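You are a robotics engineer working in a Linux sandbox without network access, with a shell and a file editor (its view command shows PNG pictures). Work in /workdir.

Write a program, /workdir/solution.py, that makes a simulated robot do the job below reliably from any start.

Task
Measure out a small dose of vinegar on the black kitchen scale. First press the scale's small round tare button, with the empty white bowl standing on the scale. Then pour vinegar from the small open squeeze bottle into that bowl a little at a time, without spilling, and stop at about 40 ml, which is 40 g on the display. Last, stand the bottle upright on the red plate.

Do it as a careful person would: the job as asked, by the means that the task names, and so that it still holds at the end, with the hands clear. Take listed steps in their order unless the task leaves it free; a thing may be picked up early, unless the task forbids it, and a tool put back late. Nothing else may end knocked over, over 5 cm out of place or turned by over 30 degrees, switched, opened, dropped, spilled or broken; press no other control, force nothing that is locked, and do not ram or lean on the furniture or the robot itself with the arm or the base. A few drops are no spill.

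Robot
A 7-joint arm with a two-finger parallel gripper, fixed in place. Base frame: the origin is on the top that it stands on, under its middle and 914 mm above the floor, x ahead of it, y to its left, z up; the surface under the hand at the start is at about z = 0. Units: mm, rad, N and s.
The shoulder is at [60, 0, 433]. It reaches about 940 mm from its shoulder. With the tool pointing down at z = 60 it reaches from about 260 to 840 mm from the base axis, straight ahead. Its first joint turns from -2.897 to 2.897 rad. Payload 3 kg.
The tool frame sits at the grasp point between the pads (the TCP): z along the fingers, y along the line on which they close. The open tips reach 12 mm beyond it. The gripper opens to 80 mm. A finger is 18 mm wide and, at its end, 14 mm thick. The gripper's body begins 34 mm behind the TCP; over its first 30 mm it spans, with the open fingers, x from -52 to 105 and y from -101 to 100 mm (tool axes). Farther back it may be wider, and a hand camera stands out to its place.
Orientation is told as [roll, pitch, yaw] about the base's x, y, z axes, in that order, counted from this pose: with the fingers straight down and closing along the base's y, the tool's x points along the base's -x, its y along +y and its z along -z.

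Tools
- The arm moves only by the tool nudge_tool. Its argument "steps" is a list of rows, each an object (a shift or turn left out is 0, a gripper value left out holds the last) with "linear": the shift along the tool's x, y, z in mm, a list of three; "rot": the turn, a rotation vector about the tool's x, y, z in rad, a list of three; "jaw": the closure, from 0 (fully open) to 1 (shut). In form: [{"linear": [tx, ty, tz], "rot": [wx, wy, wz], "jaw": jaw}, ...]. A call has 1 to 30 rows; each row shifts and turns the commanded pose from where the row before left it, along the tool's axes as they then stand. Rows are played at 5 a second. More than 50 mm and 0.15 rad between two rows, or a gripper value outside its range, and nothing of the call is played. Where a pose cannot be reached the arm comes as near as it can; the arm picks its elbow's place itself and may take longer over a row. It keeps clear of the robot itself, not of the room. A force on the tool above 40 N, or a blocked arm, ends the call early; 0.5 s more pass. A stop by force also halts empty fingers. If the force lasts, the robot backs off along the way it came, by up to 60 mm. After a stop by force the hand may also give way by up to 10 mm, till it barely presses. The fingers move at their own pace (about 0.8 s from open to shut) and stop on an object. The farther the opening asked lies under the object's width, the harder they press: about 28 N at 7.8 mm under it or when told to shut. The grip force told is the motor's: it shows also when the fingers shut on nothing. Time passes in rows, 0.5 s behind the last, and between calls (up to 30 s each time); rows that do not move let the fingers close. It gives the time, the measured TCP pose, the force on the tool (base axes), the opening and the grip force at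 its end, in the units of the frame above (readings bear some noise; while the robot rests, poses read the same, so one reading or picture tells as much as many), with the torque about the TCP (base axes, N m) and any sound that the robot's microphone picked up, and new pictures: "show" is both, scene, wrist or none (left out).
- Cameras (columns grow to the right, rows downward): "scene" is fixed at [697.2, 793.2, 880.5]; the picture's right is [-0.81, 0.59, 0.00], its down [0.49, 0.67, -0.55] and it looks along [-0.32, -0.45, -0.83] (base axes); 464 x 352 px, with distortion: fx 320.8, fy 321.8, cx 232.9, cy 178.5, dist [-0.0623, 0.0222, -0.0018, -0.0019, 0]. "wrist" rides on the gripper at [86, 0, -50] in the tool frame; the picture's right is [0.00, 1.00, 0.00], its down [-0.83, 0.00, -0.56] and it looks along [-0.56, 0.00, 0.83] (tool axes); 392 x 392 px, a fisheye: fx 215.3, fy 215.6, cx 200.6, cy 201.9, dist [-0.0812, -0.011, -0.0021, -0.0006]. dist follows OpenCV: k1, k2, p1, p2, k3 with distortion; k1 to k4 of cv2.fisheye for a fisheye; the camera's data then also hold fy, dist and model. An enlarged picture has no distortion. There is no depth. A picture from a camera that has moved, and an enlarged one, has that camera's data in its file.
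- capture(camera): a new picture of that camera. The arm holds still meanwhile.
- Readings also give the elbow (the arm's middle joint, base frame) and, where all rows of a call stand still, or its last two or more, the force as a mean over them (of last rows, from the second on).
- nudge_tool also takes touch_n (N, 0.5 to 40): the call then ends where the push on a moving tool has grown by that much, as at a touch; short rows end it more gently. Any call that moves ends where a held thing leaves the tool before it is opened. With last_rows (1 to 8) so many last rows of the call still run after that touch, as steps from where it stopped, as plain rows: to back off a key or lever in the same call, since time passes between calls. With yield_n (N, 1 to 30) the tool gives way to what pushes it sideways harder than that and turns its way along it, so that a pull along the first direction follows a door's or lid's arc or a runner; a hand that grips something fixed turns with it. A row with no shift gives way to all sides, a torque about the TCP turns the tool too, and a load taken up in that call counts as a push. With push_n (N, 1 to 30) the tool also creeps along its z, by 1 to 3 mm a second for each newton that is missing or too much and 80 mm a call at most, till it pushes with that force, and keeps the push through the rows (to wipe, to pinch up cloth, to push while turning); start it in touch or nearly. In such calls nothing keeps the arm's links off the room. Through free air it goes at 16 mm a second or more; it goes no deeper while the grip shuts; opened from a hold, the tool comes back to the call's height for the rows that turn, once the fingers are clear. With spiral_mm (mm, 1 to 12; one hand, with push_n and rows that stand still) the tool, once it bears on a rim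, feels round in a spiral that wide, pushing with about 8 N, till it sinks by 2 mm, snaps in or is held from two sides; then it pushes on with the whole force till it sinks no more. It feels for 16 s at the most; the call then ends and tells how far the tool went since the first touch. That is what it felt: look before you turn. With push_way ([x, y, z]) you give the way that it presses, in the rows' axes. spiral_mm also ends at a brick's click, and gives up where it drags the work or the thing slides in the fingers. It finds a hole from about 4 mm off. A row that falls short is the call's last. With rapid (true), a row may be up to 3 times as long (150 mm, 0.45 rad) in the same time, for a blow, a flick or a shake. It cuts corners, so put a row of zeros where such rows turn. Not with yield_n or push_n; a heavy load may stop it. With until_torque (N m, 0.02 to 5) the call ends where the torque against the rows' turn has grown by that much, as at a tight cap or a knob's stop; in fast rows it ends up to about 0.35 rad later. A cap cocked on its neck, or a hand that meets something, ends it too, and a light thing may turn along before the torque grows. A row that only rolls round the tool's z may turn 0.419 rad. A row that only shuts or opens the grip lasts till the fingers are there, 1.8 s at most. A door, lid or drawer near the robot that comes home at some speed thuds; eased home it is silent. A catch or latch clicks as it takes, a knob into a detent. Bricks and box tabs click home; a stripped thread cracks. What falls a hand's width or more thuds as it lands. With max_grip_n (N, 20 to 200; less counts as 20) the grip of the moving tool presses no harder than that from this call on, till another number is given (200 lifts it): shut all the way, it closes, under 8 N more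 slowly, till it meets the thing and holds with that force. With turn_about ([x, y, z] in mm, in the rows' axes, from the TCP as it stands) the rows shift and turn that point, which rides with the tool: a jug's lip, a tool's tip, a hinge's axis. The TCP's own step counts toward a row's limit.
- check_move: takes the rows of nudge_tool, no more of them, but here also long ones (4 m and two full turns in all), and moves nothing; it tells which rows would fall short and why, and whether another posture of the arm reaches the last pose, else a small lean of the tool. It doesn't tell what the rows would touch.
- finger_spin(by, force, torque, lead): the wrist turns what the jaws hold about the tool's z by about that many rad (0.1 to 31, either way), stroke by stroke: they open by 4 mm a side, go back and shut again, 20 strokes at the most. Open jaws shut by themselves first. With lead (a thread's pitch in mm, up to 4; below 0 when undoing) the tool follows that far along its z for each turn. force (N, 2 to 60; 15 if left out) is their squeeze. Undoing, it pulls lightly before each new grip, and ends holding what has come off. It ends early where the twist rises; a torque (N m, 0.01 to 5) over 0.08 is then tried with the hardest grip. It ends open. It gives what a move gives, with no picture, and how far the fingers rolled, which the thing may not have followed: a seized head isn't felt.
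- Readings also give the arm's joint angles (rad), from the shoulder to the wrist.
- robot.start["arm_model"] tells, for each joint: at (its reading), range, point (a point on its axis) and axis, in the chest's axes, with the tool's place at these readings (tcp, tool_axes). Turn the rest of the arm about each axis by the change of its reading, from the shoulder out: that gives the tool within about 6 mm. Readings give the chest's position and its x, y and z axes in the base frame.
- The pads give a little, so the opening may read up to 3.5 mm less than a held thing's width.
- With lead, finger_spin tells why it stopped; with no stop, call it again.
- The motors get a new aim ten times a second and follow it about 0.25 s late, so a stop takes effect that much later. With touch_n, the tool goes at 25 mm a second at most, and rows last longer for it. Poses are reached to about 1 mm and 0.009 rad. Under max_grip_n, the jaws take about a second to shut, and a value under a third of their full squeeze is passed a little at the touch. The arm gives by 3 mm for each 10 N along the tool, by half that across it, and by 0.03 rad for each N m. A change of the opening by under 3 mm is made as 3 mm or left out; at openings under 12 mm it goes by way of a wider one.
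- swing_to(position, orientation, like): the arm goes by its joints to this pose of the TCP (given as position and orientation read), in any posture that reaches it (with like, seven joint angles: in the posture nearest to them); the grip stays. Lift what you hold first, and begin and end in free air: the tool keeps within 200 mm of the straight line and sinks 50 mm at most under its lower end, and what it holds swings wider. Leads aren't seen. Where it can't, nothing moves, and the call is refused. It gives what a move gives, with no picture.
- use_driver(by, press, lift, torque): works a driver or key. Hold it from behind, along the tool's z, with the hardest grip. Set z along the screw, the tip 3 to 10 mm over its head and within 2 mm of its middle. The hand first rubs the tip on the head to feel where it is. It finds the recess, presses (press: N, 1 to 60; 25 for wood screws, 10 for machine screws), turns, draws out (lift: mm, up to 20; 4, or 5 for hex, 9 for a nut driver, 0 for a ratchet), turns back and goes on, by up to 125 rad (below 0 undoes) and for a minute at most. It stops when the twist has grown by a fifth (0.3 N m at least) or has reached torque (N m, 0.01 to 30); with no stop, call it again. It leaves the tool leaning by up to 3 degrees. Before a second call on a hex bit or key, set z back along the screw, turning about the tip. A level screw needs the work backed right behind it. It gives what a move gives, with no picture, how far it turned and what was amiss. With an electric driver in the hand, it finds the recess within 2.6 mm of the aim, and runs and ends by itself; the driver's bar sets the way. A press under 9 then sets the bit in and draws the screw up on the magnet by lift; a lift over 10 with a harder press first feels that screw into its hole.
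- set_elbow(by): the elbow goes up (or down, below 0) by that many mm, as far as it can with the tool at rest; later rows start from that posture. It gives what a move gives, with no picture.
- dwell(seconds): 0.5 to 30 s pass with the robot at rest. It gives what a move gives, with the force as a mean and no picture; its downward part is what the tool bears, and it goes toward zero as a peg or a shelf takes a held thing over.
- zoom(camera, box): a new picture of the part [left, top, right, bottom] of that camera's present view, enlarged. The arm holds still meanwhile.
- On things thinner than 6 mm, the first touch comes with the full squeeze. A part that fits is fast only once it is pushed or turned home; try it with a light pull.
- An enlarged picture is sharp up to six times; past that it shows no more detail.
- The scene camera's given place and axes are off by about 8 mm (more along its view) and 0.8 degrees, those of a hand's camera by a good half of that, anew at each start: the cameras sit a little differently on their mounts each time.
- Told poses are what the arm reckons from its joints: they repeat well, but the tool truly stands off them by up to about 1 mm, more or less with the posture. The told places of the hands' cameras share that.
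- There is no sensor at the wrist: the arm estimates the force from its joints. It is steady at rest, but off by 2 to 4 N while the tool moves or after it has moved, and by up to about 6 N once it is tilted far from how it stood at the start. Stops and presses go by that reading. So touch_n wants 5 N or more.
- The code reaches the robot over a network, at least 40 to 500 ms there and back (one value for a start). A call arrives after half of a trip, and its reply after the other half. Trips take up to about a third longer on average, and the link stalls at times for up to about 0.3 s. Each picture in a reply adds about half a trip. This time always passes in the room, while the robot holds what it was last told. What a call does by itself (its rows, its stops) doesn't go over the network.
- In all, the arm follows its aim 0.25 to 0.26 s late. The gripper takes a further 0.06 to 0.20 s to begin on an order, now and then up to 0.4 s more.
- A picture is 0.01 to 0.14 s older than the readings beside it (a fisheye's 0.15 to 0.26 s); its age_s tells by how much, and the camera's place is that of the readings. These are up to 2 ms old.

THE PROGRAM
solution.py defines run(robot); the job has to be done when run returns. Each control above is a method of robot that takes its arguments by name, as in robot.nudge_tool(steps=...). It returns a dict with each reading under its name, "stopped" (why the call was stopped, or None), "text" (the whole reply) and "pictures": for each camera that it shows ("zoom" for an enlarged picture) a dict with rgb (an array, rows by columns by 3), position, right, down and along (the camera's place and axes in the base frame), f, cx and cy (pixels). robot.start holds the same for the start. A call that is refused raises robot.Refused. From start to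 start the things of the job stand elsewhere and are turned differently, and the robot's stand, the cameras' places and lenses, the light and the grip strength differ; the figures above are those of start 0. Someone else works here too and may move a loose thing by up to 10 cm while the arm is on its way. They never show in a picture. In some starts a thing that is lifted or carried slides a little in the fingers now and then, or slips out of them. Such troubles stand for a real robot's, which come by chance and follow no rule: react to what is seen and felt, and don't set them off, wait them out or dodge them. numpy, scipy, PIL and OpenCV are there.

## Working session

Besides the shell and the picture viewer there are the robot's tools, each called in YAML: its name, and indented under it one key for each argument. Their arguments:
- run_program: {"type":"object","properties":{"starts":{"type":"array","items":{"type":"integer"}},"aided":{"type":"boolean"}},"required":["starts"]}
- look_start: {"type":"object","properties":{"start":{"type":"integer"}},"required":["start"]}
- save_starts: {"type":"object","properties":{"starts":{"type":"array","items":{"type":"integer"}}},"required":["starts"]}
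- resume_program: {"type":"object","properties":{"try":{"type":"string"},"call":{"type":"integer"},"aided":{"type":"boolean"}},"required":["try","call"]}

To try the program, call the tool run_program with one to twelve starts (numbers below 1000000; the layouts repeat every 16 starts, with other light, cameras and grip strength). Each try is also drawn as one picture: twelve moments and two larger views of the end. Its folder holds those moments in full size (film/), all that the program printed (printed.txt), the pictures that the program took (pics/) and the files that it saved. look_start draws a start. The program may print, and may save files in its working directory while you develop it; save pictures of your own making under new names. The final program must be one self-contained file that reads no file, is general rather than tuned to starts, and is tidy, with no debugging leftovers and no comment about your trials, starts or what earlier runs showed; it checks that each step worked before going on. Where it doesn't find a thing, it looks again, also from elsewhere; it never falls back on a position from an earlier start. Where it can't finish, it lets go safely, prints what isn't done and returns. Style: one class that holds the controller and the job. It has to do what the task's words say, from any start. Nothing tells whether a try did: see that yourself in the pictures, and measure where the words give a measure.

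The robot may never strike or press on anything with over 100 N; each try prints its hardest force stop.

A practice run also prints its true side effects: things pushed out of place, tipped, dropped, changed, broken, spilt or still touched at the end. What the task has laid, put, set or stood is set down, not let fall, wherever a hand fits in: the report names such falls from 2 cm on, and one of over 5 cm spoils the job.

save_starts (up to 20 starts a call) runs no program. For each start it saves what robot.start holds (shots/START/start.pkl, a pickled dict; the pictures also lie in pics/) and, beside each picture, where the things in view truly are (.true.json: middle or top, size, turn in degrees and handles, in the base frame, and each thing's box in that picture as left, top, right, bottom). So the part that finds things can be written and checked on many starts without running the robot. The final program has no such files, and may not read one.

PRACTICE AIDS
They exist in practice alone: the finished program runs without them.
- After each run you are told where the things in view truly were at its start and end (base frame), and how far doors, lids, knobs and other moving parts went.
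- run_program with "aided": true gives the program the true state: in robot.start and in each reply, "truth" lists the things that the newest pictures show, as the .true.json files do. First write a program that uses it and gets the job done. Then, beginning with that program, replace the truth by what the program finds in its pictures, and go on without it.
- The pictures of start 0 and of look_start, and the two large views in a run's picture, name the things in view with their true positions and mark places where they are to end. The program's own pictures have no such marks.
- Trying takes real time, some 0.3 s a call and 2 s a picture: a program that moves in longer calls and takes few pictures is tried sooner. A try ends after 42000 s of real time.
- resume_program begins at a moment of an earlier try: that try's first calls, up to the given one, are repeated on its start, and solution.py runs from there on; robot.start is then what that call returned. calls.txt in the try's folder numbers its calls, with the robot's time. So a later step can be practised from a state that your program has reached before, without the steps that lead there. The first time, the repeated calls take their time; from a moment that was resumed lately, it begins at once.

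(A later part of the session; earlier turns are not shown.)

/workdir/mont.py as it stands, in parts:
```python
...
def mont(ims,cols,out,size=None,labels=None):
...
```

run_program:
  starts: [112,113,114,115,116,117,118,119,120,121,122,123]

```text
start 112: the program ran to its end; ended at 186 s after 148 calls; force stops 0; side effects: none; picture: runs/031_start112/film.png
truly, at the start (base frame, mm): kitchen scale tare button middle [631.0, 628.0, 19.0], slid to -0.0 (shut 0.0, open 2.0); vinegar squeeze bottle middle [551.0, 414.0, 58.0], turned 133.0 degrees; small white bowl middle [517.0, 655.0, 46.0], turned 45.0 degrees; red side plate middle [342.0, 326.0, 14.0], turned -175.0 degrees
truly, at the end (base frame, mm): kitchen scale tare button middle [631.0, 628.0, 19.0], slid to -0.0 (shut 0.0, open 2.0); vinegar squeeze bottle middle [343.0, 327.0, 63.0], turned 143.0 degrees; small white bowl middle [517.0, 655.0, 46.0], turned 45.0 degrees; red side plate middle [342.0, 326.0, 14.0], turned -175.0 degrees
truly, parts that move: kitchen scale tare button slides from 0 (shut) to 2 (open) mm: -0 at the start, -0 to 0.7 on the way, -0 at the end; dial turns from 0 (shut) to 355 (open) degrees: 0 at the start, 0 to 0 on the way, 0 at the end; pan unit top drawer slides from 0 (shut) to 460 (open) mm: 0 at the start, 0 to 0 on the way, 0 at the end; induction plate heat dial turns from 210 (shut) to 0 (open) degrees: 210 at the start, 210 to 210 on the way, 210 at the end
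The scale is tared.
Done: 40 g are in the bowl and the bottle stands on the plate.

start 113: the program ran to its end; ended at 174 s after 153 calls; force stops 0; side effects: none; picture: runs/031_start113/film.png
truly, at the start (base frame, mm): kitchen scale tare button middle [631.0, 628.0, 19.0], slid to -0.0 (shut 0.0, open 2.0); vinegar squeeze bottle middle [384.0, 456.0, 58.0], turned -170.0 degrees; small white bowl middle [517.0, 655.0, 46.0], turned 45.0 degrees; red side plate middle [113.0, 352.0, 14.0], turned -170.0 degrees; kitchen tongs middle [-140.0, 524.0, 98.0], turned 45.0 degrees; kitchen tongs arm middle [-162.0, 537.0, 98.0], turned to -0.0 degrees (shut 0.0, open 7.0); chicken cutlet middle [-231.0, 604.0, 75.0]; walnut chopping board middle [-192.0, 617.0, 29.0], turned 46.0 degrees
truly, at the end (base frame, mm): kitchen scale tare button middle [632.0, 629.0, 19.0], slid to -0.0 (shut 0.0, open 2.0); vinegar squeeze bottle middle [113.0, 355.0, 63.0], turned -137.0 degrees; small white bowl middle [517.0, 655.0, 46.0], turned 45.0 degrees; red side plate middle [113.0, 352.0, 14.0], turned -170.0 degrees
truly, parts that move: kitchen scale tare button slides from 0 (shut) to 2 (open) mm: -0 at the start, -0 to 1.8 on the way, -0 at the end; kitchen tongs arm turns from 0 (shut) to 7 (open) degrees: -0 at the start, -0 to -0 on the way, -0 at the end; dial turns from 0 (shut) to 355 (open) degrees: 0 at the start, 0 to 0 on the way, 0 at the end; pan unit top drawer slides from 0 (shut) to 460 (open) mm: 0 at the start, 0 to 0 on the way, 0 at the end; induction plate heat dial turns from 210 (shut) to 0 (open) degrees: 210 at the start, 210 to 210 on the way, 210 at the end
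The scale is tared.
Done: 40 g are in the bowl and the bottle stands on the plate.

start 114: the program ran to its end; ended at 186 s after 152 calls; force stops 0; side effects: none; picture: runs/031_start114/film.png
truly, at the start (base frame, mm): vinegar squeeze bottle middle [634.0, 429.0, 58.0], turned 146.0 degrees; small white bowl middle [552.0, 620.0, 46.0], turned 45.0 degrees; red side plate middle [325.0, 251.0, 14.0], turned 106.0 degrees
truly, at the end (base frame, mm): vinegar squeeze bottle middle [327.0, 251.0, 63.0], turned 151.0 degrees; small white bowl middle [552.0, 620.0, 46.0], turned 45.0 degrees; red side plate middle [325.0, 251.0, 14.0], turned 106.0 degrees
truly, parts that move: dial turns from 0 (shut) to 355 (open) degrees: 0 at the start, 0 to 0 on the way, 0 at the end; kitchen scale tare button slides from 0 (shut) to 2 (open) mm: -0 at the start, -0 to 1.1 on the way, -0 at the end; pan unit top drawer slides from 0 (shut) to 460 (open) mm: 0 at the start, 0 to 0 on the way, 0 at the end; induction plate heat dial turns from 210 (shut) to 0 (open) degrees: 210 at the start, 210 to 210 on the way, 210 at the end
The scale is tared.
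Done: 40 g are in the bowl and the bottle stands on the plate.

start 115: the program ran to its end; ended at 186 s after 149 calls; force stops 0; side effects: none; picture: runs/031_start115/film.png
truly, at the start (base frame, mm): kitchen scale tare button middle [631.0, 628.0, 19.0], slid to -0.0 (shut 0.0, open 2.0); vinegar squeeze bottle middle [453.0, 344.0, 58.0], turned -42.0 degrees; small white bowl middle [517.0, 655.0, 46.0], turned 45.0 degrees; red side plate middle [241.0, 439.0, 14.0], turned 68.0 degrees; kitchen tongs middle [-140.0, 524.0, 98.0], turned 45.0 degrees; kitchen tongs arm middle [-162.0, 537.0, 98.0], turned to -0.0 degrees (shut 0.0, open 7.0); chicken cutlet middle [-231.0, 604.0, 75.0]; walnut chopping board middle [-192.0, 617.0, 29.0], turned 46.0 degrees; upper sheet pan middle [-285.0, 507.0, 79.0], turned 45.0 degrees; lower sheet pan middle [-285.0, 507.0, 72.0], turned 45.0 degrees; chicken cutlet middle [-298.0, 524.0, 74.0]; chicken cutlet middle [-319.0, 402.0, 74.0]
truly, at the end (base frame, mm): kitchen scale tare button middle [632.0, 629.0, 19.0], slid to -0.0 (shut 0.0, open 2.0); vinegar squeeze bottle middle [236.0, 443.0, 63.0], turned -8.0 degrees; small white bowl middle [517.0, 655.0, 46.0], turned 45.0 degrees; red side plate middle [241.0, 439.0, 14.0], turned 68.0 degrees; dial middle [325.0, 721.0, 48.0], turned to 0.0 degrees (shut 0.0, open 355.0); kitchen scale middle [531.0, 643.0, 9.0], turned 49.0 degrees; kitchen timer middle [325.0, 721.0, 17.0], turned 35.0 degrees
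truly, parts that move: kitchen scale tare button slides from 0 (shut) to 2 (open) mm: -0 at the start, -0 to 1 on the way, -0 at the end; kitchen tongs arm turns from 0 (shut) to 7 (open) degrees: -0 at the start, -0 to -0 on the way, -0 at the end; dial turns from 0 (shut) to 355 (open) degrees: 0 at the start, 0 to 0 on the way, 0 at the end; pan unit top drawer slides from 0 (shut) to 460 (open) mm: 0 at the start, 0 to 0 on the way, 0 at the end; induction plate heat dial turns from 210 (shut) to 0 (open) degrees: 210 at the start, 210 to 210 on the way, 210 at the end
The scale is tared.
Done: 42 g are in the bowl and the bottle stands on the plate.

start 116: the program ran to its end; ended at 213 s after 147 calls; force stops 0; side effects: none; picture: runs/031_start116/film.png
truly, at the start (base frame, mm): kitchen scale tare button middle [561.0, 558.0, 19.0], slid to -0.0 (shut 0.0, open 2.0); vinegar squeeze bottle middle [347.0, 273.0, 58.0], turned -37.0 degrees; small white bowl middle [446.0, 584.0, 46.0], turned 45.0 degrees; red side plate middle [64.0, 329.0, 14.0], turned 109.0 degrees; lid middle [152.0, 803.0, 264.0], turned 45.0 degrees; kitchen tongs middle [-211.0, 453.0, 98.0], turned 45.0 degrees; kitchen tongs arm middle [-233.0, 466.0, 98.0], turned to -0.0 degrees (shut 0.0, open 7.0); frying oil bottle middle [152.0, 803.0, 134.0], turned 45.0 degrees; dial middle [255.0, 650.0, 48.0], turned to 0.0 degrees (shut 0.0, open 355.0); kitchen timer middle [255.0, 650.0, 17.0], turned 35.0 degrees; chicken cutlet middle [-302.0, 534.0, 75.0]; walnut chopping board middle [-263.0, 546.0, 29.0], turned 46.0 degrees
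truly, at the end (base frame, mm): kitchen scale tare button middle [561.0, 558.0, 19.0], slid to -0.0 (shut 0.0, open 2.0); vinegar squeeze bottle middle [61.0, 331.0, 63.0], turned 9.0 degrees; small white bowl middle [446.0, 584.0, 46.0], turned 45.0 degrees; red side plate middle [64.0, 329.0, 14.0], turned 109.0 degrees; dial middle [255.0, 650.0, 48.0], turned to 0.0 degrees (shut 0.0, open 355.0); kitchen timer middle [255.0, 650.0, 17.0], turned 35.0 degrees; kitchen tongs middle [-211.0, 453.0, 98.0], turned 45.0 degrees
truly, parts that move: kitchen scale tare button slides from 0 (shut) to 2 (open) mm: -0 at the start, -0 to 1 on the way, -0 at the end; kitchen tongs arm turns from 0 (shut) to 7 (open) degrees: -0 at the start, -0 to -0 on the way, -0 at the end; dial turns from 0 (shut) to 355 (open) degrees: 0 at the start, 0 to 0 on the way, 0 at the end; pan unit top drawer slides from 0 (shut) to 460 (open) mm: 0 at the start, 0 to 0 on the way, 0 at the end; induction plate heat dial turns from 210 (shut) to 0 (open) degrees: 210 at the start, 210 to 210 on the way, 210 at the end
The scale is tared.
Done: 41 g are in the bowl and the bottle stands on the plate.

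start 117: the program ran to its end; ended at 227 s after 147 calls; force stops 0; side effects: none; picture: runs/031_start117/film.png
truly, at the start (base frame, mm): kitchen scale tare button middle [841.0, -2.0, 19.0], slid to -0.0 (shut 0.0, open 2.0); vinegar squeeze bottle middle [460.0, -6.0, 58.0], turned 43.0 degrees; small white bowl middle [779.0, 98.0, 46.0], turned 0.0 degrees; red side plate middle [471.0, 165.0, 14.0], turned -175.0 degrees
truly, at the end (base frame, mm): kitchen scale tare button middle [841.0, -2.0, 19.0], slid to -0.0 (shut 0.0, open 2.0); vinegar squeeze bottle middle [469.0, 169.0, 63.0], turned 66.0 degrees; small white bowl middle [779.0, 98.0, 46.0], turned 0.0 degrees; red side plate middle [471.0, 165.0, 14.0], turned -175.0 degrees; dial middle [690.0, 280.0, 48.0], turned to 0.0 degrees (shut 0.0, open 355.0); kitchen scale middle [780.0, 80.0, 9.0], turned 4.0 degrees; kitchen timer middle [690.0, 280.0, 17.0], turned -10.0 degrees
truly, parts that move: kitchen scale tare button slides from 0 (shut) to 2 (open) mm: -0 at the start, -0 to 1.1 on the way, -0 at the end; dial turns from 0 (shut) to 355 (open) degrees: 0 at the start, 0 to 0 on the way, 0 at the end; pan unit top drawer slides from 0 (shut) to 460 (open) mm: 0 at the start, 0 to 0 on the way, 0 at the end; induction plate heat dial turns from 210 (shut) to 0 (open) degrees: 210 at the start, 210 to 210 on the way, 210 at the end; kitchen tongs arm turns from 0 (shut) to 7 (open) degrees: -0 at the start, -0 to -0 on the way, -0 at the end
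The scale is tared.
Done: 39 g are in the bowl and the bottle stands on the plate.

start 118: the program ran to its end; ended at 208 s after 148 calls; force stops 0; side effects: none; picture: runs/031_start118/film.png
truly, at the start (base frame, mm): kitchen scale tare button middle [631.0, 628.0, 19.0], slid to -0.0 (shut 0.0, open 2.0); vinegar squeeze bottle middle [529.0, 399.0, 58.0], turned 18.0 degrees; small white bowl middle [517.0, 655.0, 46.0], turned 45.0 degrees; red side plate middle [312.0, 309.0, 14.0], turned -26.0 degrees; kitchen scale middle [530.0, 643.0, 9.0], turned 49.0 degrees
truly, at the end (base frame, mm): kitchen scale tare button middle [631.0, 629.0, 19.0], slid to -0.0 (shut 0.0, open 2.0); vinegar squeeze bottle middle [312.0, 311.0, 63.0], turned 28.0 degrees; small white bowl middle [517.0, 655.0, 46.0], turned 45.0 degrees; red side plate middle [312.0, 309.0, 14.0], turned -26.0 degrees
truly, parts that move: kitchen scale tare button slides from 0 (shut) to 2 (open) mm: -0 at the start, -0 to 0.9 on the way, -0 at the end; dial turns from 0 (shut) to 355 (open) degrees: 0 at the start, 0 to 0 on the way, 0 at the end; pan unit top drawer slides from 0 (shut) to 460 (open) mm: 0 at the start, 0 to 0 on the way, 0 at the end; induction plate heat dial turns from 210 (shut) to 0 (open) degrees: 210 at the start, 210 to 210 on the way, 210 at the end
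The scale is tared.
Done: 40 g are in the bowl and the bottle stands on the plate.

start 119: the program ran to its end; ended at 169 s after 144 calls; force stops 0; side effects: none; picture: runs/031_start119/film.png
truly, at the start (base frame, mm): kitchen scale tare button middle [631.0, 628.0, 19.0], slid to -0.0 (shut 0.0, open 2.0); vinegar squeeze bottle middle [434.0, 332.0, 58.0], turned 16.0 degrees; small white bowl middle [517.0, 655.0, 46.0], turned 45.0 degrees; red side plate middle [291.0, 493.0, 14.0], turned -178.0 degrees
truly, at the end (base frame, mm): kitchen scale tare button middle [631.0, 628.0, 19.0], slid to -0.0 (shut 0.0, open 2.0); vinegar squeeze bottle middle [292.0, 494.0, 63.0], turned 33.0 degrees; small white bowl middle [517.0, 655.0, 46.0], turned 45.0 degrees; red side plate middle [291.0, 493.0, 14.0], turned -178.0 degrees; kitchen scale middle [530.0, 643.0, 9.0], turned 49.0 degrees; dial middle [325.0, 721.0, 48.0], turned to 0.0 degrees (shut 0.0, open 355.0); kitchen timer middle [325.0, 721.0, 17.0], turned 35.0 degrees
truly, parts that move: kitchen scale tare button slides from 0 (shut) to 2 (open) mm: -0 at the start, -0 to 0.9 on the way, -0 at the end; dial turns from 0 (shut) to 355 (open) degrees: 0 at the start, 0 to 0 on the way, 0 at the end; pan unit top drawer slides from 0 (shut) to 460 (open) mm: 0 at the start, 0 to 0 on the way, 0 at the end; induction plate heat dial turns from 210 (shut) to 0 (open) degrees: 210 at the start, 210 to 210 on the way, 210 at the end
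The scale is tared.
Done: 41 g are in the bowl and the bottle stands on the plate.

start 120: the program ran to its end; ended at 184 s after 148 calls; force stops 0; side effects: none; picture: runs/031_start120/film.png
truly, at the start (base frame, mm): kitchen scale tare button middle [631.0, 629.0, 19.0], slid to -0.0 (shut 0.0, open 2.0); vinegar squeeze bottle middle [449.0, 357.0, 58.0], turned -98.0 degrees; small white bowl middle [517.0, 655.0, 46.0], turned 45.0 degrees; red side plate middle [236.0, 494.0, 14.0], turned 156.0 degrees; dial middle [325.0, 721.0, 48.0], turned to 0.0 degrees (shut 0.0, open 355.0); kitchen timer middle [325.0, 721.0, 17.0], turned 35.0 degrees
truly, at the end (base frame, mm): kitchen scale tare button middle [631.0, 629.0, 19.0], slid to -0.0 (shut 0.0, open 2.0); vinegar squeeze bottle middle [235.0, 493.0, 63.0], turned -75.0 degrees; small white bowl middle [517.0, 655.0, 46.0], turned 45.0 degrees; red side plate middle [236.0, 494.0, 14.0], turned 156.0 degrees; dial middle [325.0, 721.0, 48.0], turned to 0.0 degrees (shut 0.0, open 355.0); kitchen scale middle [530.0, 644.0, 9.0], turned 49.0 degrees; kitchen timer middle [325.0, 721.0, 17.0], turned 35.0 degrees
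truly, parts that move: kitchen scale tare button slides from 0 (shut) to 2 (open) mm: -0 at the start, -0 to 1 on the way, -0 at the end; dial turns from 0 (shut) to 355 (open) degrees: 0 at the start, 0 to 0 on the way, 0 at the end; pan unit top drawer slides from 0 (shut) to 460 (open) mm: 0 at the start, 0 to 0 on the way, 0 at the end; induction plate heat dial turns from 210 (shut) to 0 (open) degrees: 210 at the start, 210 to 210 on the way, 210 at the end; kitchen tongs arm turns from 0 (shut) to 7 (open) degrees: -0 at the start, -0 to -0 on the way, -0 at the end
The scale is tared.
Done: 39 g are in the bowl and the bottle stands on the plate.

start 121: the program ran to its end; ended at 177 s after 149 calls; force stops 0; side effects: none; picture: runs/031_start121/film.png
truly, at the start (base frame, mm): kitchen scale tare button middle [631.0, 628.0, 19.0], slid to -0.0 (shut 0.0, open 2.0); vinegar squeeze bottle middle [334.0, 370.0, 58.0], turned 67.0 degrees; small white bowl middle [517.0, 655.0, 46.0], turned 45.0 degrees; red side plate middle [291.0, 538.0, 14.0], turned 54.0 degrees; kitchen tongs middle [-140.0, 524.0, 98.0], turned 45.0 degrees; kitchen tongs arm middle [-162.0, 537.0, 98.0], turned to -0.0 degrees (shut 0.0, open 7.0); upper sheet pan middle [-285.0, 507.0, 79.0], turned 45.0 degrees; lower sheet pan middle [-285.0, 507.0, 72.0], turned 45.0 degrees; chicken cutlet middle [-319.0, 402.0, 74.0]; chicken cutlet middle [-231.0, 604.0, 75.0]; chicken cutlet middle [-298.0, 524.0, 74.0]; walnut chopping board middle [-192.0, 617.0, 29.0], turned 46.0 degrees
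truly, at the end (base frame, mm): kitchen scale tare button middle [631.0, 628.0, 19.0], slid to -0.0 (shut 0.0, open 2.0); vinegar squeeze bottle middle [287.0, 541.0, 63.0], turned 80.0 degrees; small white bowl middle [517.0, 655.0, 46.0], turned 45.0 degrees; red side plate middle [291.0, 538.0, 14.0], turned 54.0 degrees; kitchen scale middle [530.0, 643.0, 9.0], turned 49.0 degrees; dial middle [325.0, 721.0, 48.0], turned to 0.0 degrees (shut 0.0, open 355.0); kitchen timer middle [325.0, 721.0, 17.0], turned 35.0 degrees
truly, parts that move: kitchen scale tare button slides from 0 (shut) to 2 (open) mm: -0 at the start, -0 to 1.4 on the way, -0 at the end; kitchen tongs arm turns from 0 (shut) to 7 (open) degrees: -0 at the start, -0 to -0 on the way, -0 at the end; dial turns from 0 (shut) to 355 (open) degrees: 0 at the start, 0 to 0 on the way, 0 at the end; induction plate heat dial turns from 210 (shut) to 0 (open) degrees: 210 at the start, 210 to 210 on the way, 210 at the end
The scale is tared.
Done: 40 g are in the bowl and the bottle stands on the plate.

start 122: the program ran to its end; ended at 180 s after 150 calls; force stops 0; side effects: none; picture: runs/031_start122/film.png
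truly, at the start (base frame, mm): kitchen scale tare button middle [561.0, 558.0, 19.0], slid to -0.0 (shut 0.0, open 2.0); vinegar squeeze bottle middle [458.0, 371.0, 58.0], turned 90.0 degrees; small white bowl middle [446.0, 585.0, 46.0], turned 45.0 degrees; red side plate middle [258.0, 392.0, 14.0], turned -57.0 degrees
truly, at the end (base frame, mm): kitchen scale tare button middle [561.0, 558.0, 19.0], slid to -0.0 (shut 0.0, open 2.0); vinegar squeeze bottle middle [262.0, 391.0, 63.0], turned 102.0 degrees; small white bowl middle [446.0, 585.0, 46.0], turned 45.0 degrees; red side plate middle [258.0, 392.0, 14.0], turned -57.0 degrees; kitchen scale middle [460.0, 573.0, 9.0], turned 49.0 degrees; dial middle [255.0, 651.0, 48.0], turned to 0.0 degrees (shut 0.0, open 355.0); kitchen timer middle [255.0, 651.0, 17.0], turned 35.0 degrees
truly, parts that move: kitchen scale tare button slides from 0 (shut) to 2 (open) mm: -0 at the start, -0 to 1.6 on the way, -0 at the end; dial turns from 0 (shut) to 355 (open) degrees: 0 at the start, 0 to 0 on the way, 0 at the end; pan unit top drawer slides from 0 (shut) to 460 (open) mm: 0 at the start, 0 to 0 on the way, 0 at the end; induction plate heat dial turns from 210 (shut) to 0 (open) degrees: 210 at the start, 210 to 210 on the way, 210 at the end
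The scale is tared.
Done: 41 g are in the bowl and the bottle stands on the plate.

start 123: the program ran to its end; ended at 252 s after 146 calls; force stops 0; side effects: none; picture: runs/031_start123/film.png
truly, at the start (base frame, mm): kitchen scale tare button middle [561.0, 558.0, 19.0], slid to -0.0 (shut 0.0, open 2.0); vinegar squeeze bottle middle [397.0, 276.0, 58.0], turned 155.0 degrees; small white bowl middle [446.0, 585.0, 46.0], turned 45.0 degrees; red side plate middle [291.0, 404.0, 14.0], turned -64.0 degrees; kitchen scale middle [460.0, 573.0, 9.0], turned 49.0 degrees
truly, at the end (base frame, mm): kitchen scale tare button middle [561.0, 558.0, 19.0], slid to -0.0 (shut 0.0, open 2.0); vinegar squeeze bottle middle [291.0, 408.0, 63.0], turned 175.0 degrees; small white bowl middle [446.0, 585.0, 46.0], turned 45.0 degrees; red side plate middle [291.0, 404.0, 14.0], turned -64.0 degrees; kitchen scale middle [460.0, 573.0, 9.0], turned 49.0 degrees; dial middle [255.0, 651.0, 48.0], turned to 0.0 degrees (shut 0.0, open 355.0); kitchen timer middle [255.0, 651.0, 17.0], turned 35.0 degrees
truly, parts that move: kitchen scale tare button slides from 0 (shut) to 2 (open) mm: -0 at the start, -0 to 1 on the way, -0 at the end; dial turns from 0 (shut) to 355 (open) degrees: 0 at the start, 0 to 0 on the way, 0 at the end; pan unit top drawer slides from 0 (shut) to 460 (open) mm: 0 at the start, 0 to 0 on the way, 0 at the end; induction plate heat dial turns from 210 (shut) to 0 (open) degrees: 210 at the start, 210 to 210 on the way, 210 at the end
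The scale is tared.
Done: 39 g are in the bowl and the bottle stands on the plate.
```

```bash
cd /workdir && cmp solution.py final.py && echo same && cat mont.py && ls runs/031_start112 runs/031_start112/film && ls runs/031_start112/pics | grep png | tr '\n' ' ' && tail -25 runs/031_start112/calls.txt | cut -c1-160
```

```text
same
import sys,cv2,numpy as np
def mont(ims,cols,out,size=None,labels=None):
    ims=[cv2.imread(i) if isinstance(i,str) else i for i in ims]
    ims=[cv2.cvtColor(i,cv2.COLOR_GRAY2BGR) if i.ndim==2 else i for i in ims]
    if size: ims=[cv2.resize(i,None,fx=size/max(i.shape[:2]),fy=size/max(i.shape[:2]),interpolation=cv2.INTER_CUBIC if size>max(i.shape[:2]) else cv2.INTER_AREA) for i in ims]
    H=max(i.shape[0] for i in ims);W=max(i.shape[1] for i in ims)
    rows=(len(ims)+cols-1)//cols
    M=np.zeros((rows*H,cols*W,3),np.uint8)
    for k,i in enumerate(ims):
        y,x=k//cols*H,k%cols*W
        M[y:y+i.shape[0],x:x+i.shape[1]]=i
        if labels: cv2.putText(M,str(labels[k]),(x+3,y+14),0,.5,(0,255,255),1)
    cv2.imwrite(out,M)
if __name__=='__main__':
    mont(sys.argv[4:],int(sys.argv[1]),sys.argv[3],int(sys.argv[2]),[a.split('/')[-1][:-4] for a in sys.argv[4:]])
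runs/031_start112:
calls.txt
film
film.png
pics
printed.txt
solution.py

runs/031_start112/film:
00_0s.png
01_1s.png
02_8s.png
03_28s.png
04_49s.png
05_70s.png
06_83s.png
07_99s.png
08_119s.png
09_140s.png
10_158s.png
11_186s.png
000_scene.png 000_wrist.png 001_scene.png 002_wrist.png 003_scene.png 004_scene.png 005_zoom.png 006_scene.png 008_wrist.png 011_zoom.png 014_zoom.png 017_zoom.png 018_wrist.png 022_zoom.png 026_zoom.png 032_zoom.png 035_zoom.png 038_zoom.png 039_wrist.png 042_zoom.png 044_zoom.png 050_wrist.png 052_wrist.png 054_wrist.png 058_zoom.png 060_zoom.png 062_zoom.png 064_zoom.png 067_zoom.png 069_zoom.png 071_zoom.png 073_zoom.png 075_zoom.png 078_zoom.png 080_zoom.png 082_zoom.png 084_zoom.png 086_zoom.png 089_zoom.png 091_zoom.png 093_zoom.png 095_zoom.png 097_zoom.png 100_zoom.png 102_zoom.png 104_zoom.png 106_zoom.png 108_zoom.png 111_zoom.png 113_zoom.png 115_zoom.png 116_wrist.png 120_zoom.png 122_zoom.png 123_wrist.png 127_zoom.png 129_zoom.png 130_wrist.png 134_zoom.png 136_zoom.png 137_wrist.png 141_zoom.png 143_zoom.png 144_wrist.png 148_zoom.png 150_zoom.png 151_wrist.png 153_zoom.png 156_zoom.png 161_wrist.png 162_wrist.png 164_wrist.png 165_wrist.png 172_zoom.png 173_wrist.png 124 146.9 s nudge_tool
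125 148.3 s nudge_tool
126 148.4 s zoom
127 150.7 s dwell
128 150.8 s zoom
129 151.0 s capture
130 155.7 s nudge_tool
131 155.8 s zoom
132 158.0 s dwell
133 158.2 s zoom
134 162.3 s nudge_tool
135 162.4 s check_move
136 167.8 s nudge_tool
137 167.9 s capture
138 168.2 s capture
139 171.6 s nudge_tool
140 171.7 s capture
141 171.9 s capture
142 176.3 s nudge_tool
143 179.2 s nudge_tool
144 181.1 s nudge_tool
145 182.9 s nudge_tool
146 185.3 s nudge_tool
147 185.5 s zoom
148 185.7 s capture
```

View /workdir/runs/031_start115/film.png

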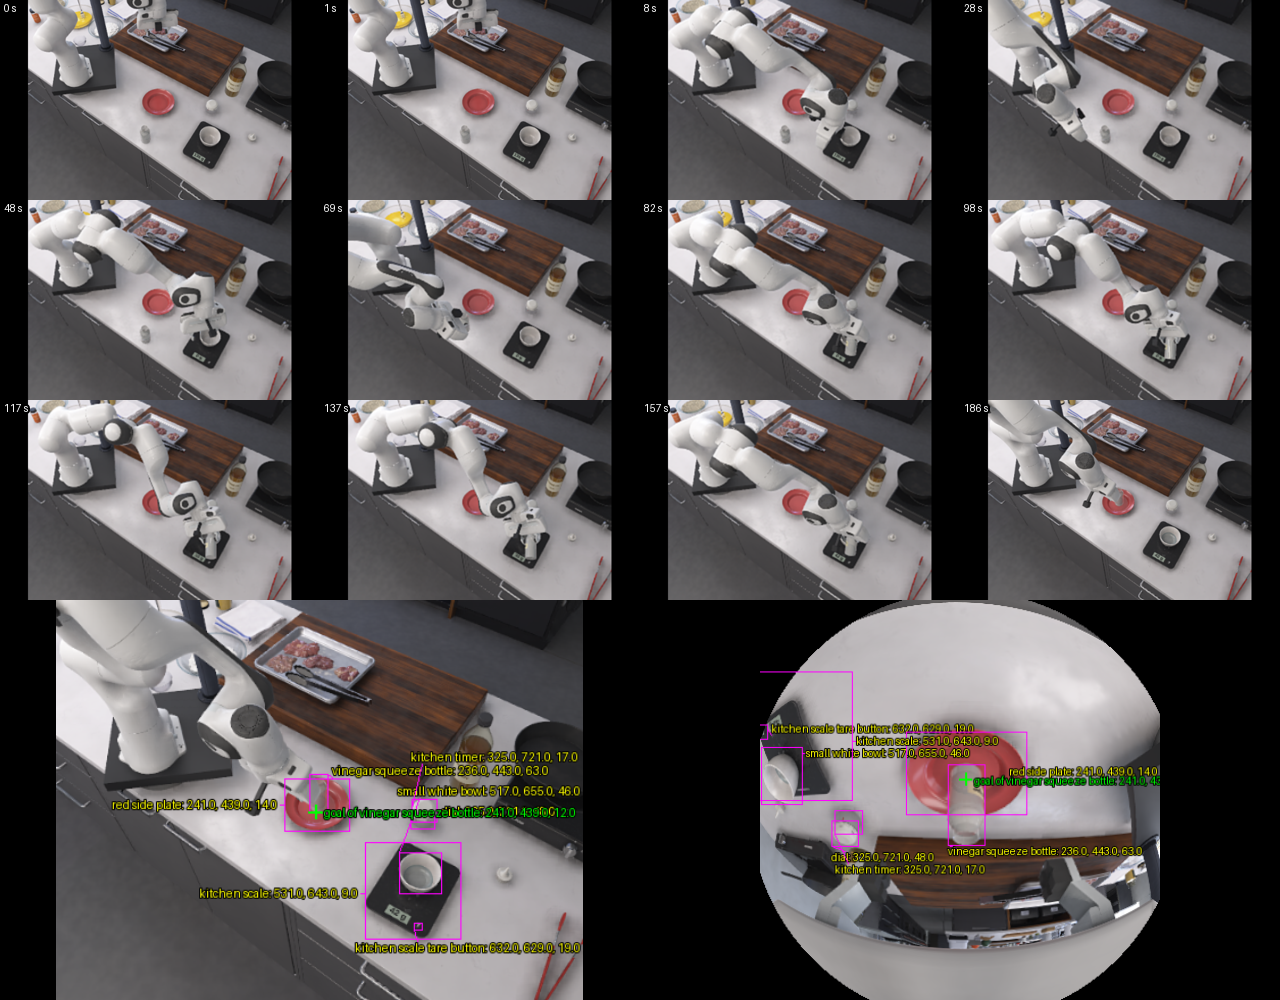

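```bash
cd /workdir && cat > verify.py <<'EOF'
import glob,sys,cv2,numpy as np,json,os
from mont import mont
run=sys.argv[1]
last,ends,labels,bottles=[],[],[],[]
for d in sorted(glob.glob(f'runs/{run}_start*')):
    pics=sorted(glob.glob(d+'/pics/*.png'))
    zooms=[p for p in pics if p.endswith('zoom.png')]
    last.append(zooms[-2]); bottles.append(pics[-1])
    ends.append(sorted(glob.glob(d+'/film/*.png'))[-1]); labels.append(d.split('start')[1])
mont(last,4,'v_last.png',320,labels)
mont(ends,3,'v_ends.png',500,labels)
mont(bottles,4,'v_wrist.png',340,labels)
print(cv2.imread(ends[0]).shape)
EOF
python3 verify.py 031
```

```text
(400, 640, 3)
```

View /workdir/v_last.png

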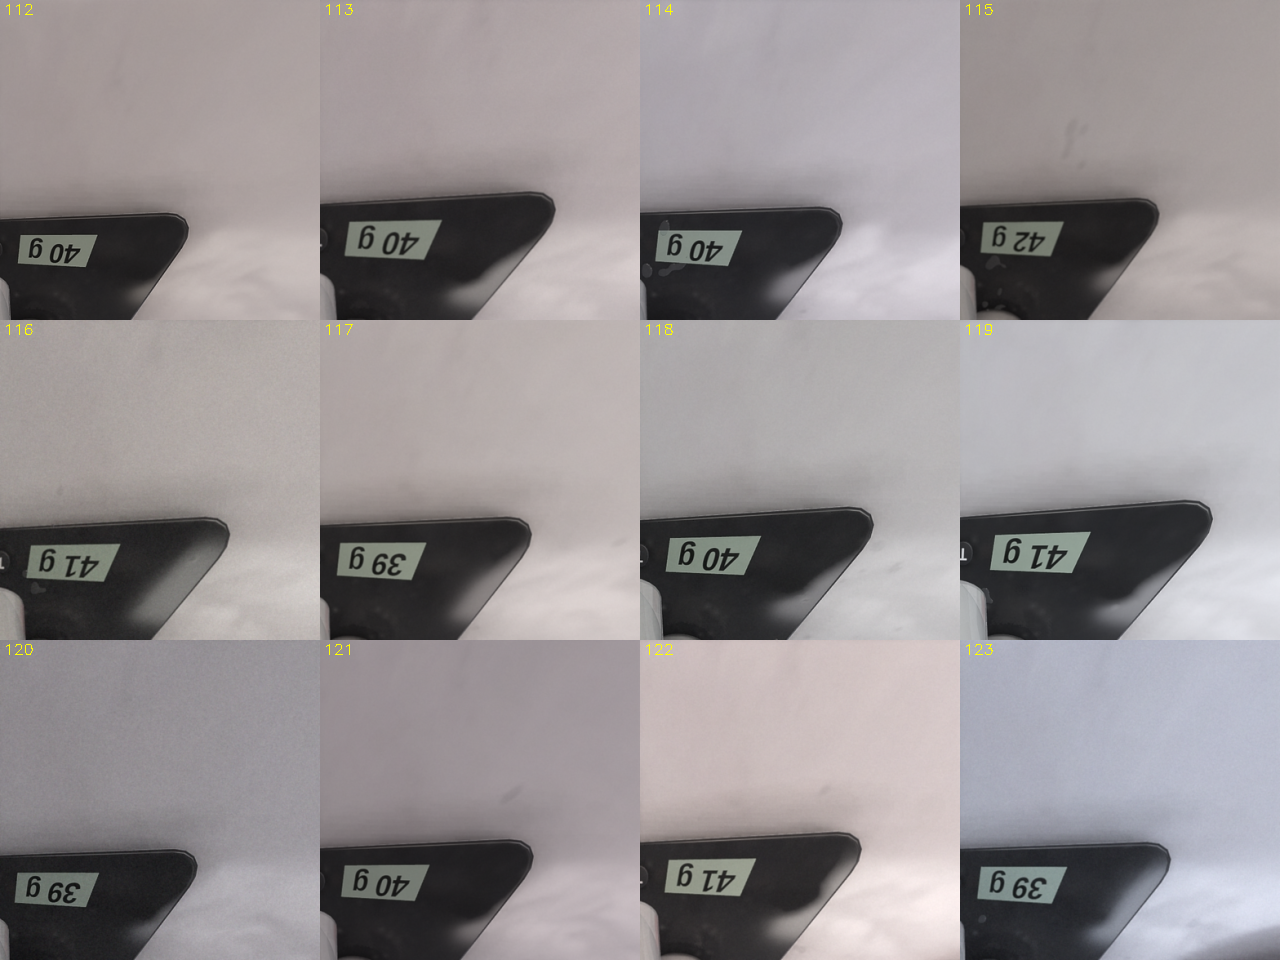

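View /workdir/v_ends.png

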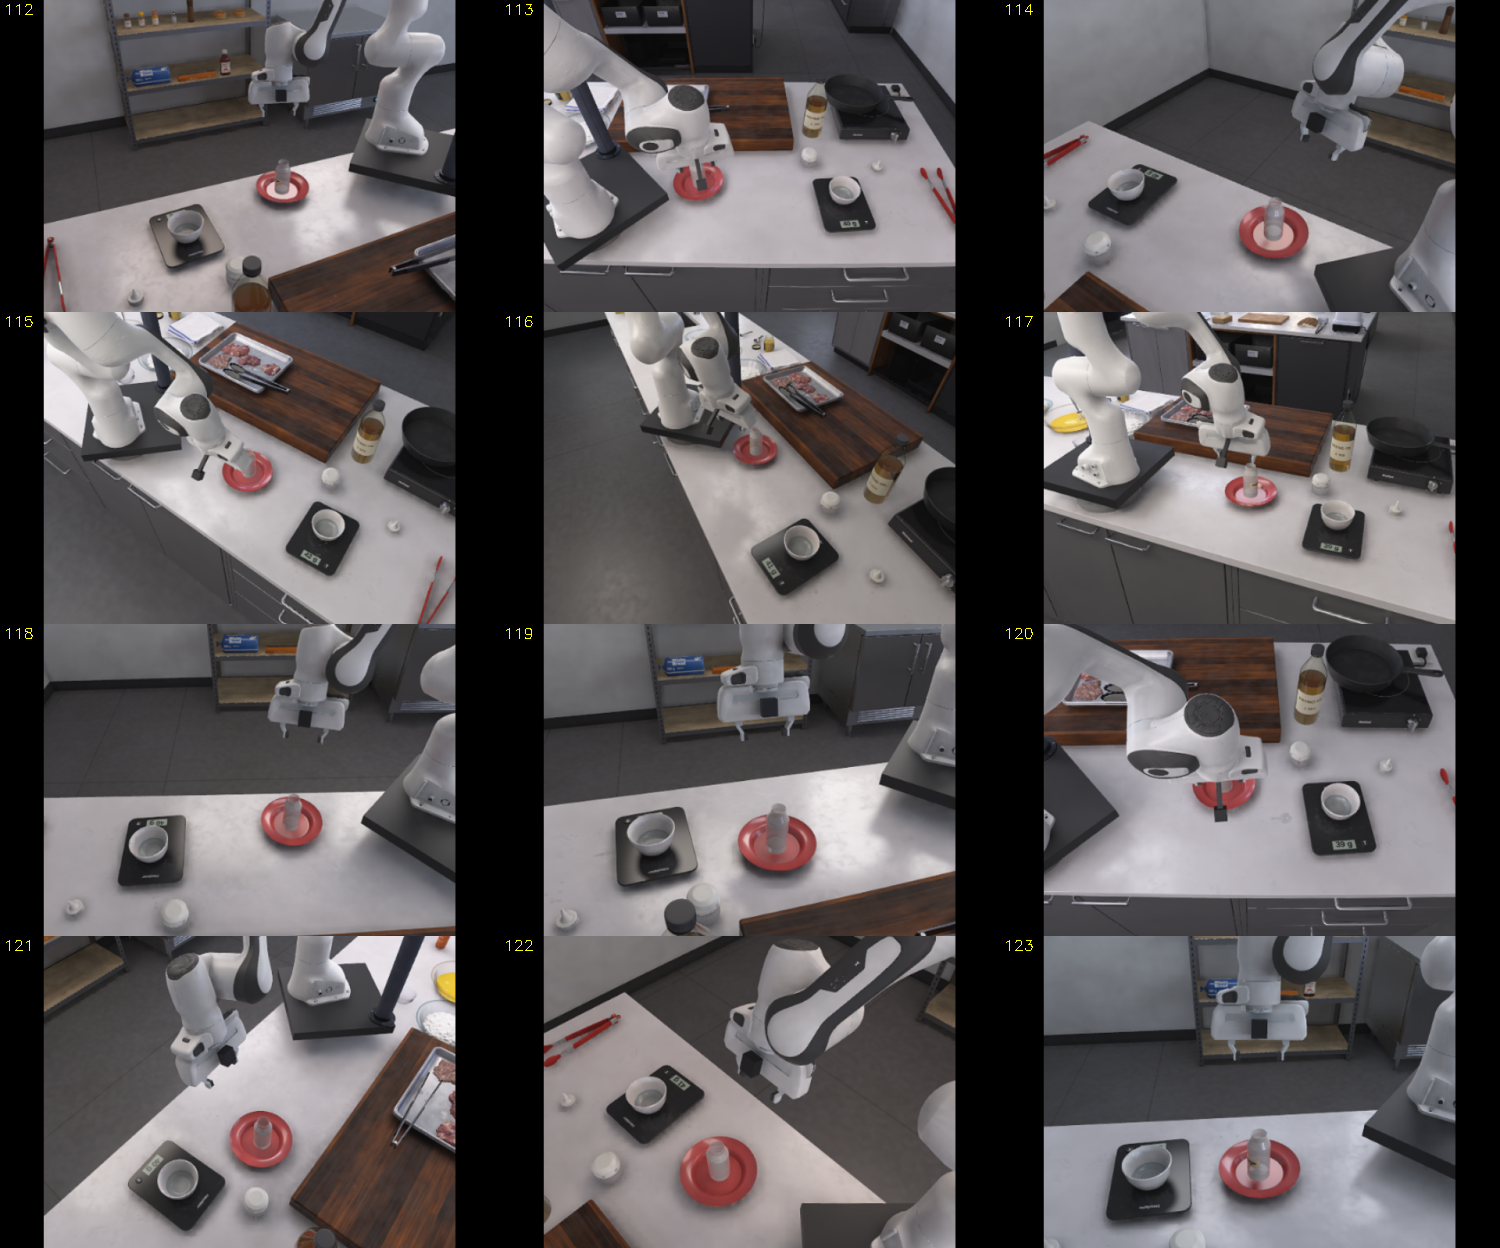

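```bash
cd /workdir && python3 - <<'EOF'
import glob,cv2
from mont import mont
ims=[];lab=[]
for st,box in ((120,(250,190,450,320)),(119,(60,210,280,360)),(115,(340,220,500,350))):
    f=sorted(glob.glob(f'runs/031_start{st}/film/*.png'))
    for p in (f[0],f[-1]):
        im=cv2.imread(p); ims.append(im[box[1]:box[3],box[0]:box[2]]); lab.append(f'{st} '+p.split('/')[-1])
mont(ims,2,'v_drops.png',560,lab)
EOF
```

```text
(no output)
```

View /workdir/v_drops.png

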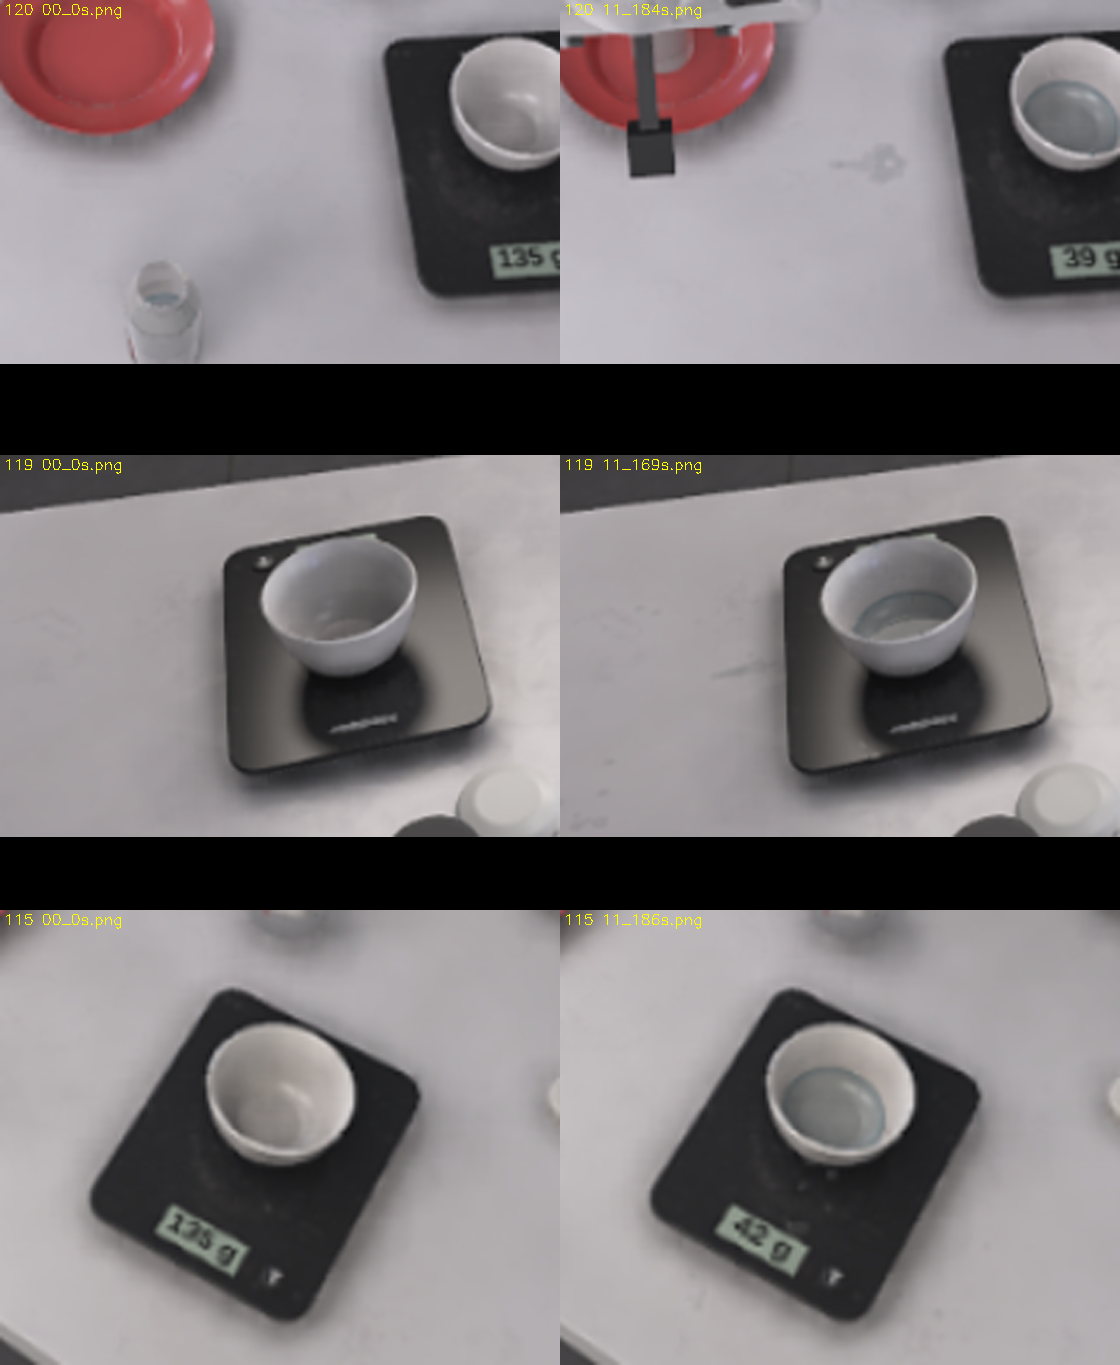

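View /workdir/v_wrist.png

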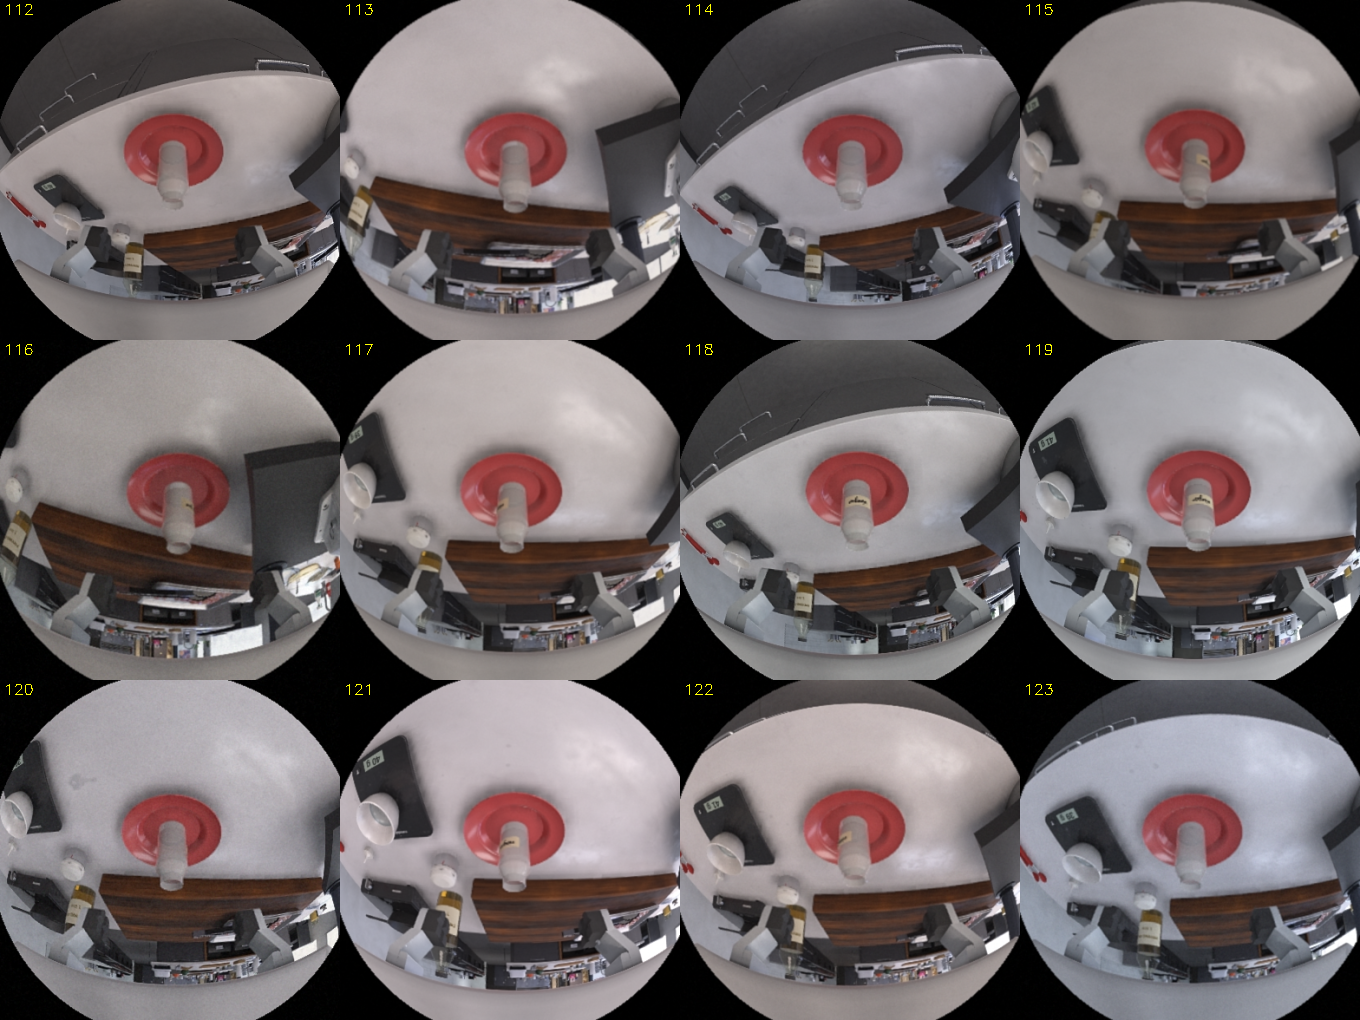

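```bash
cd /workdir && python3 - <<'EOF'
import glob,cv2
from mont import mont
f=sorted(glob.glob('runs/031_start120/film/*.png'))
mont([cv2.imread(p)[130:330,230:480] for p in f[4:]],4,'v_120.png',380,[p.split('/')[-1] for p in f[4:]])
EOF
```

```text
(no output)
```

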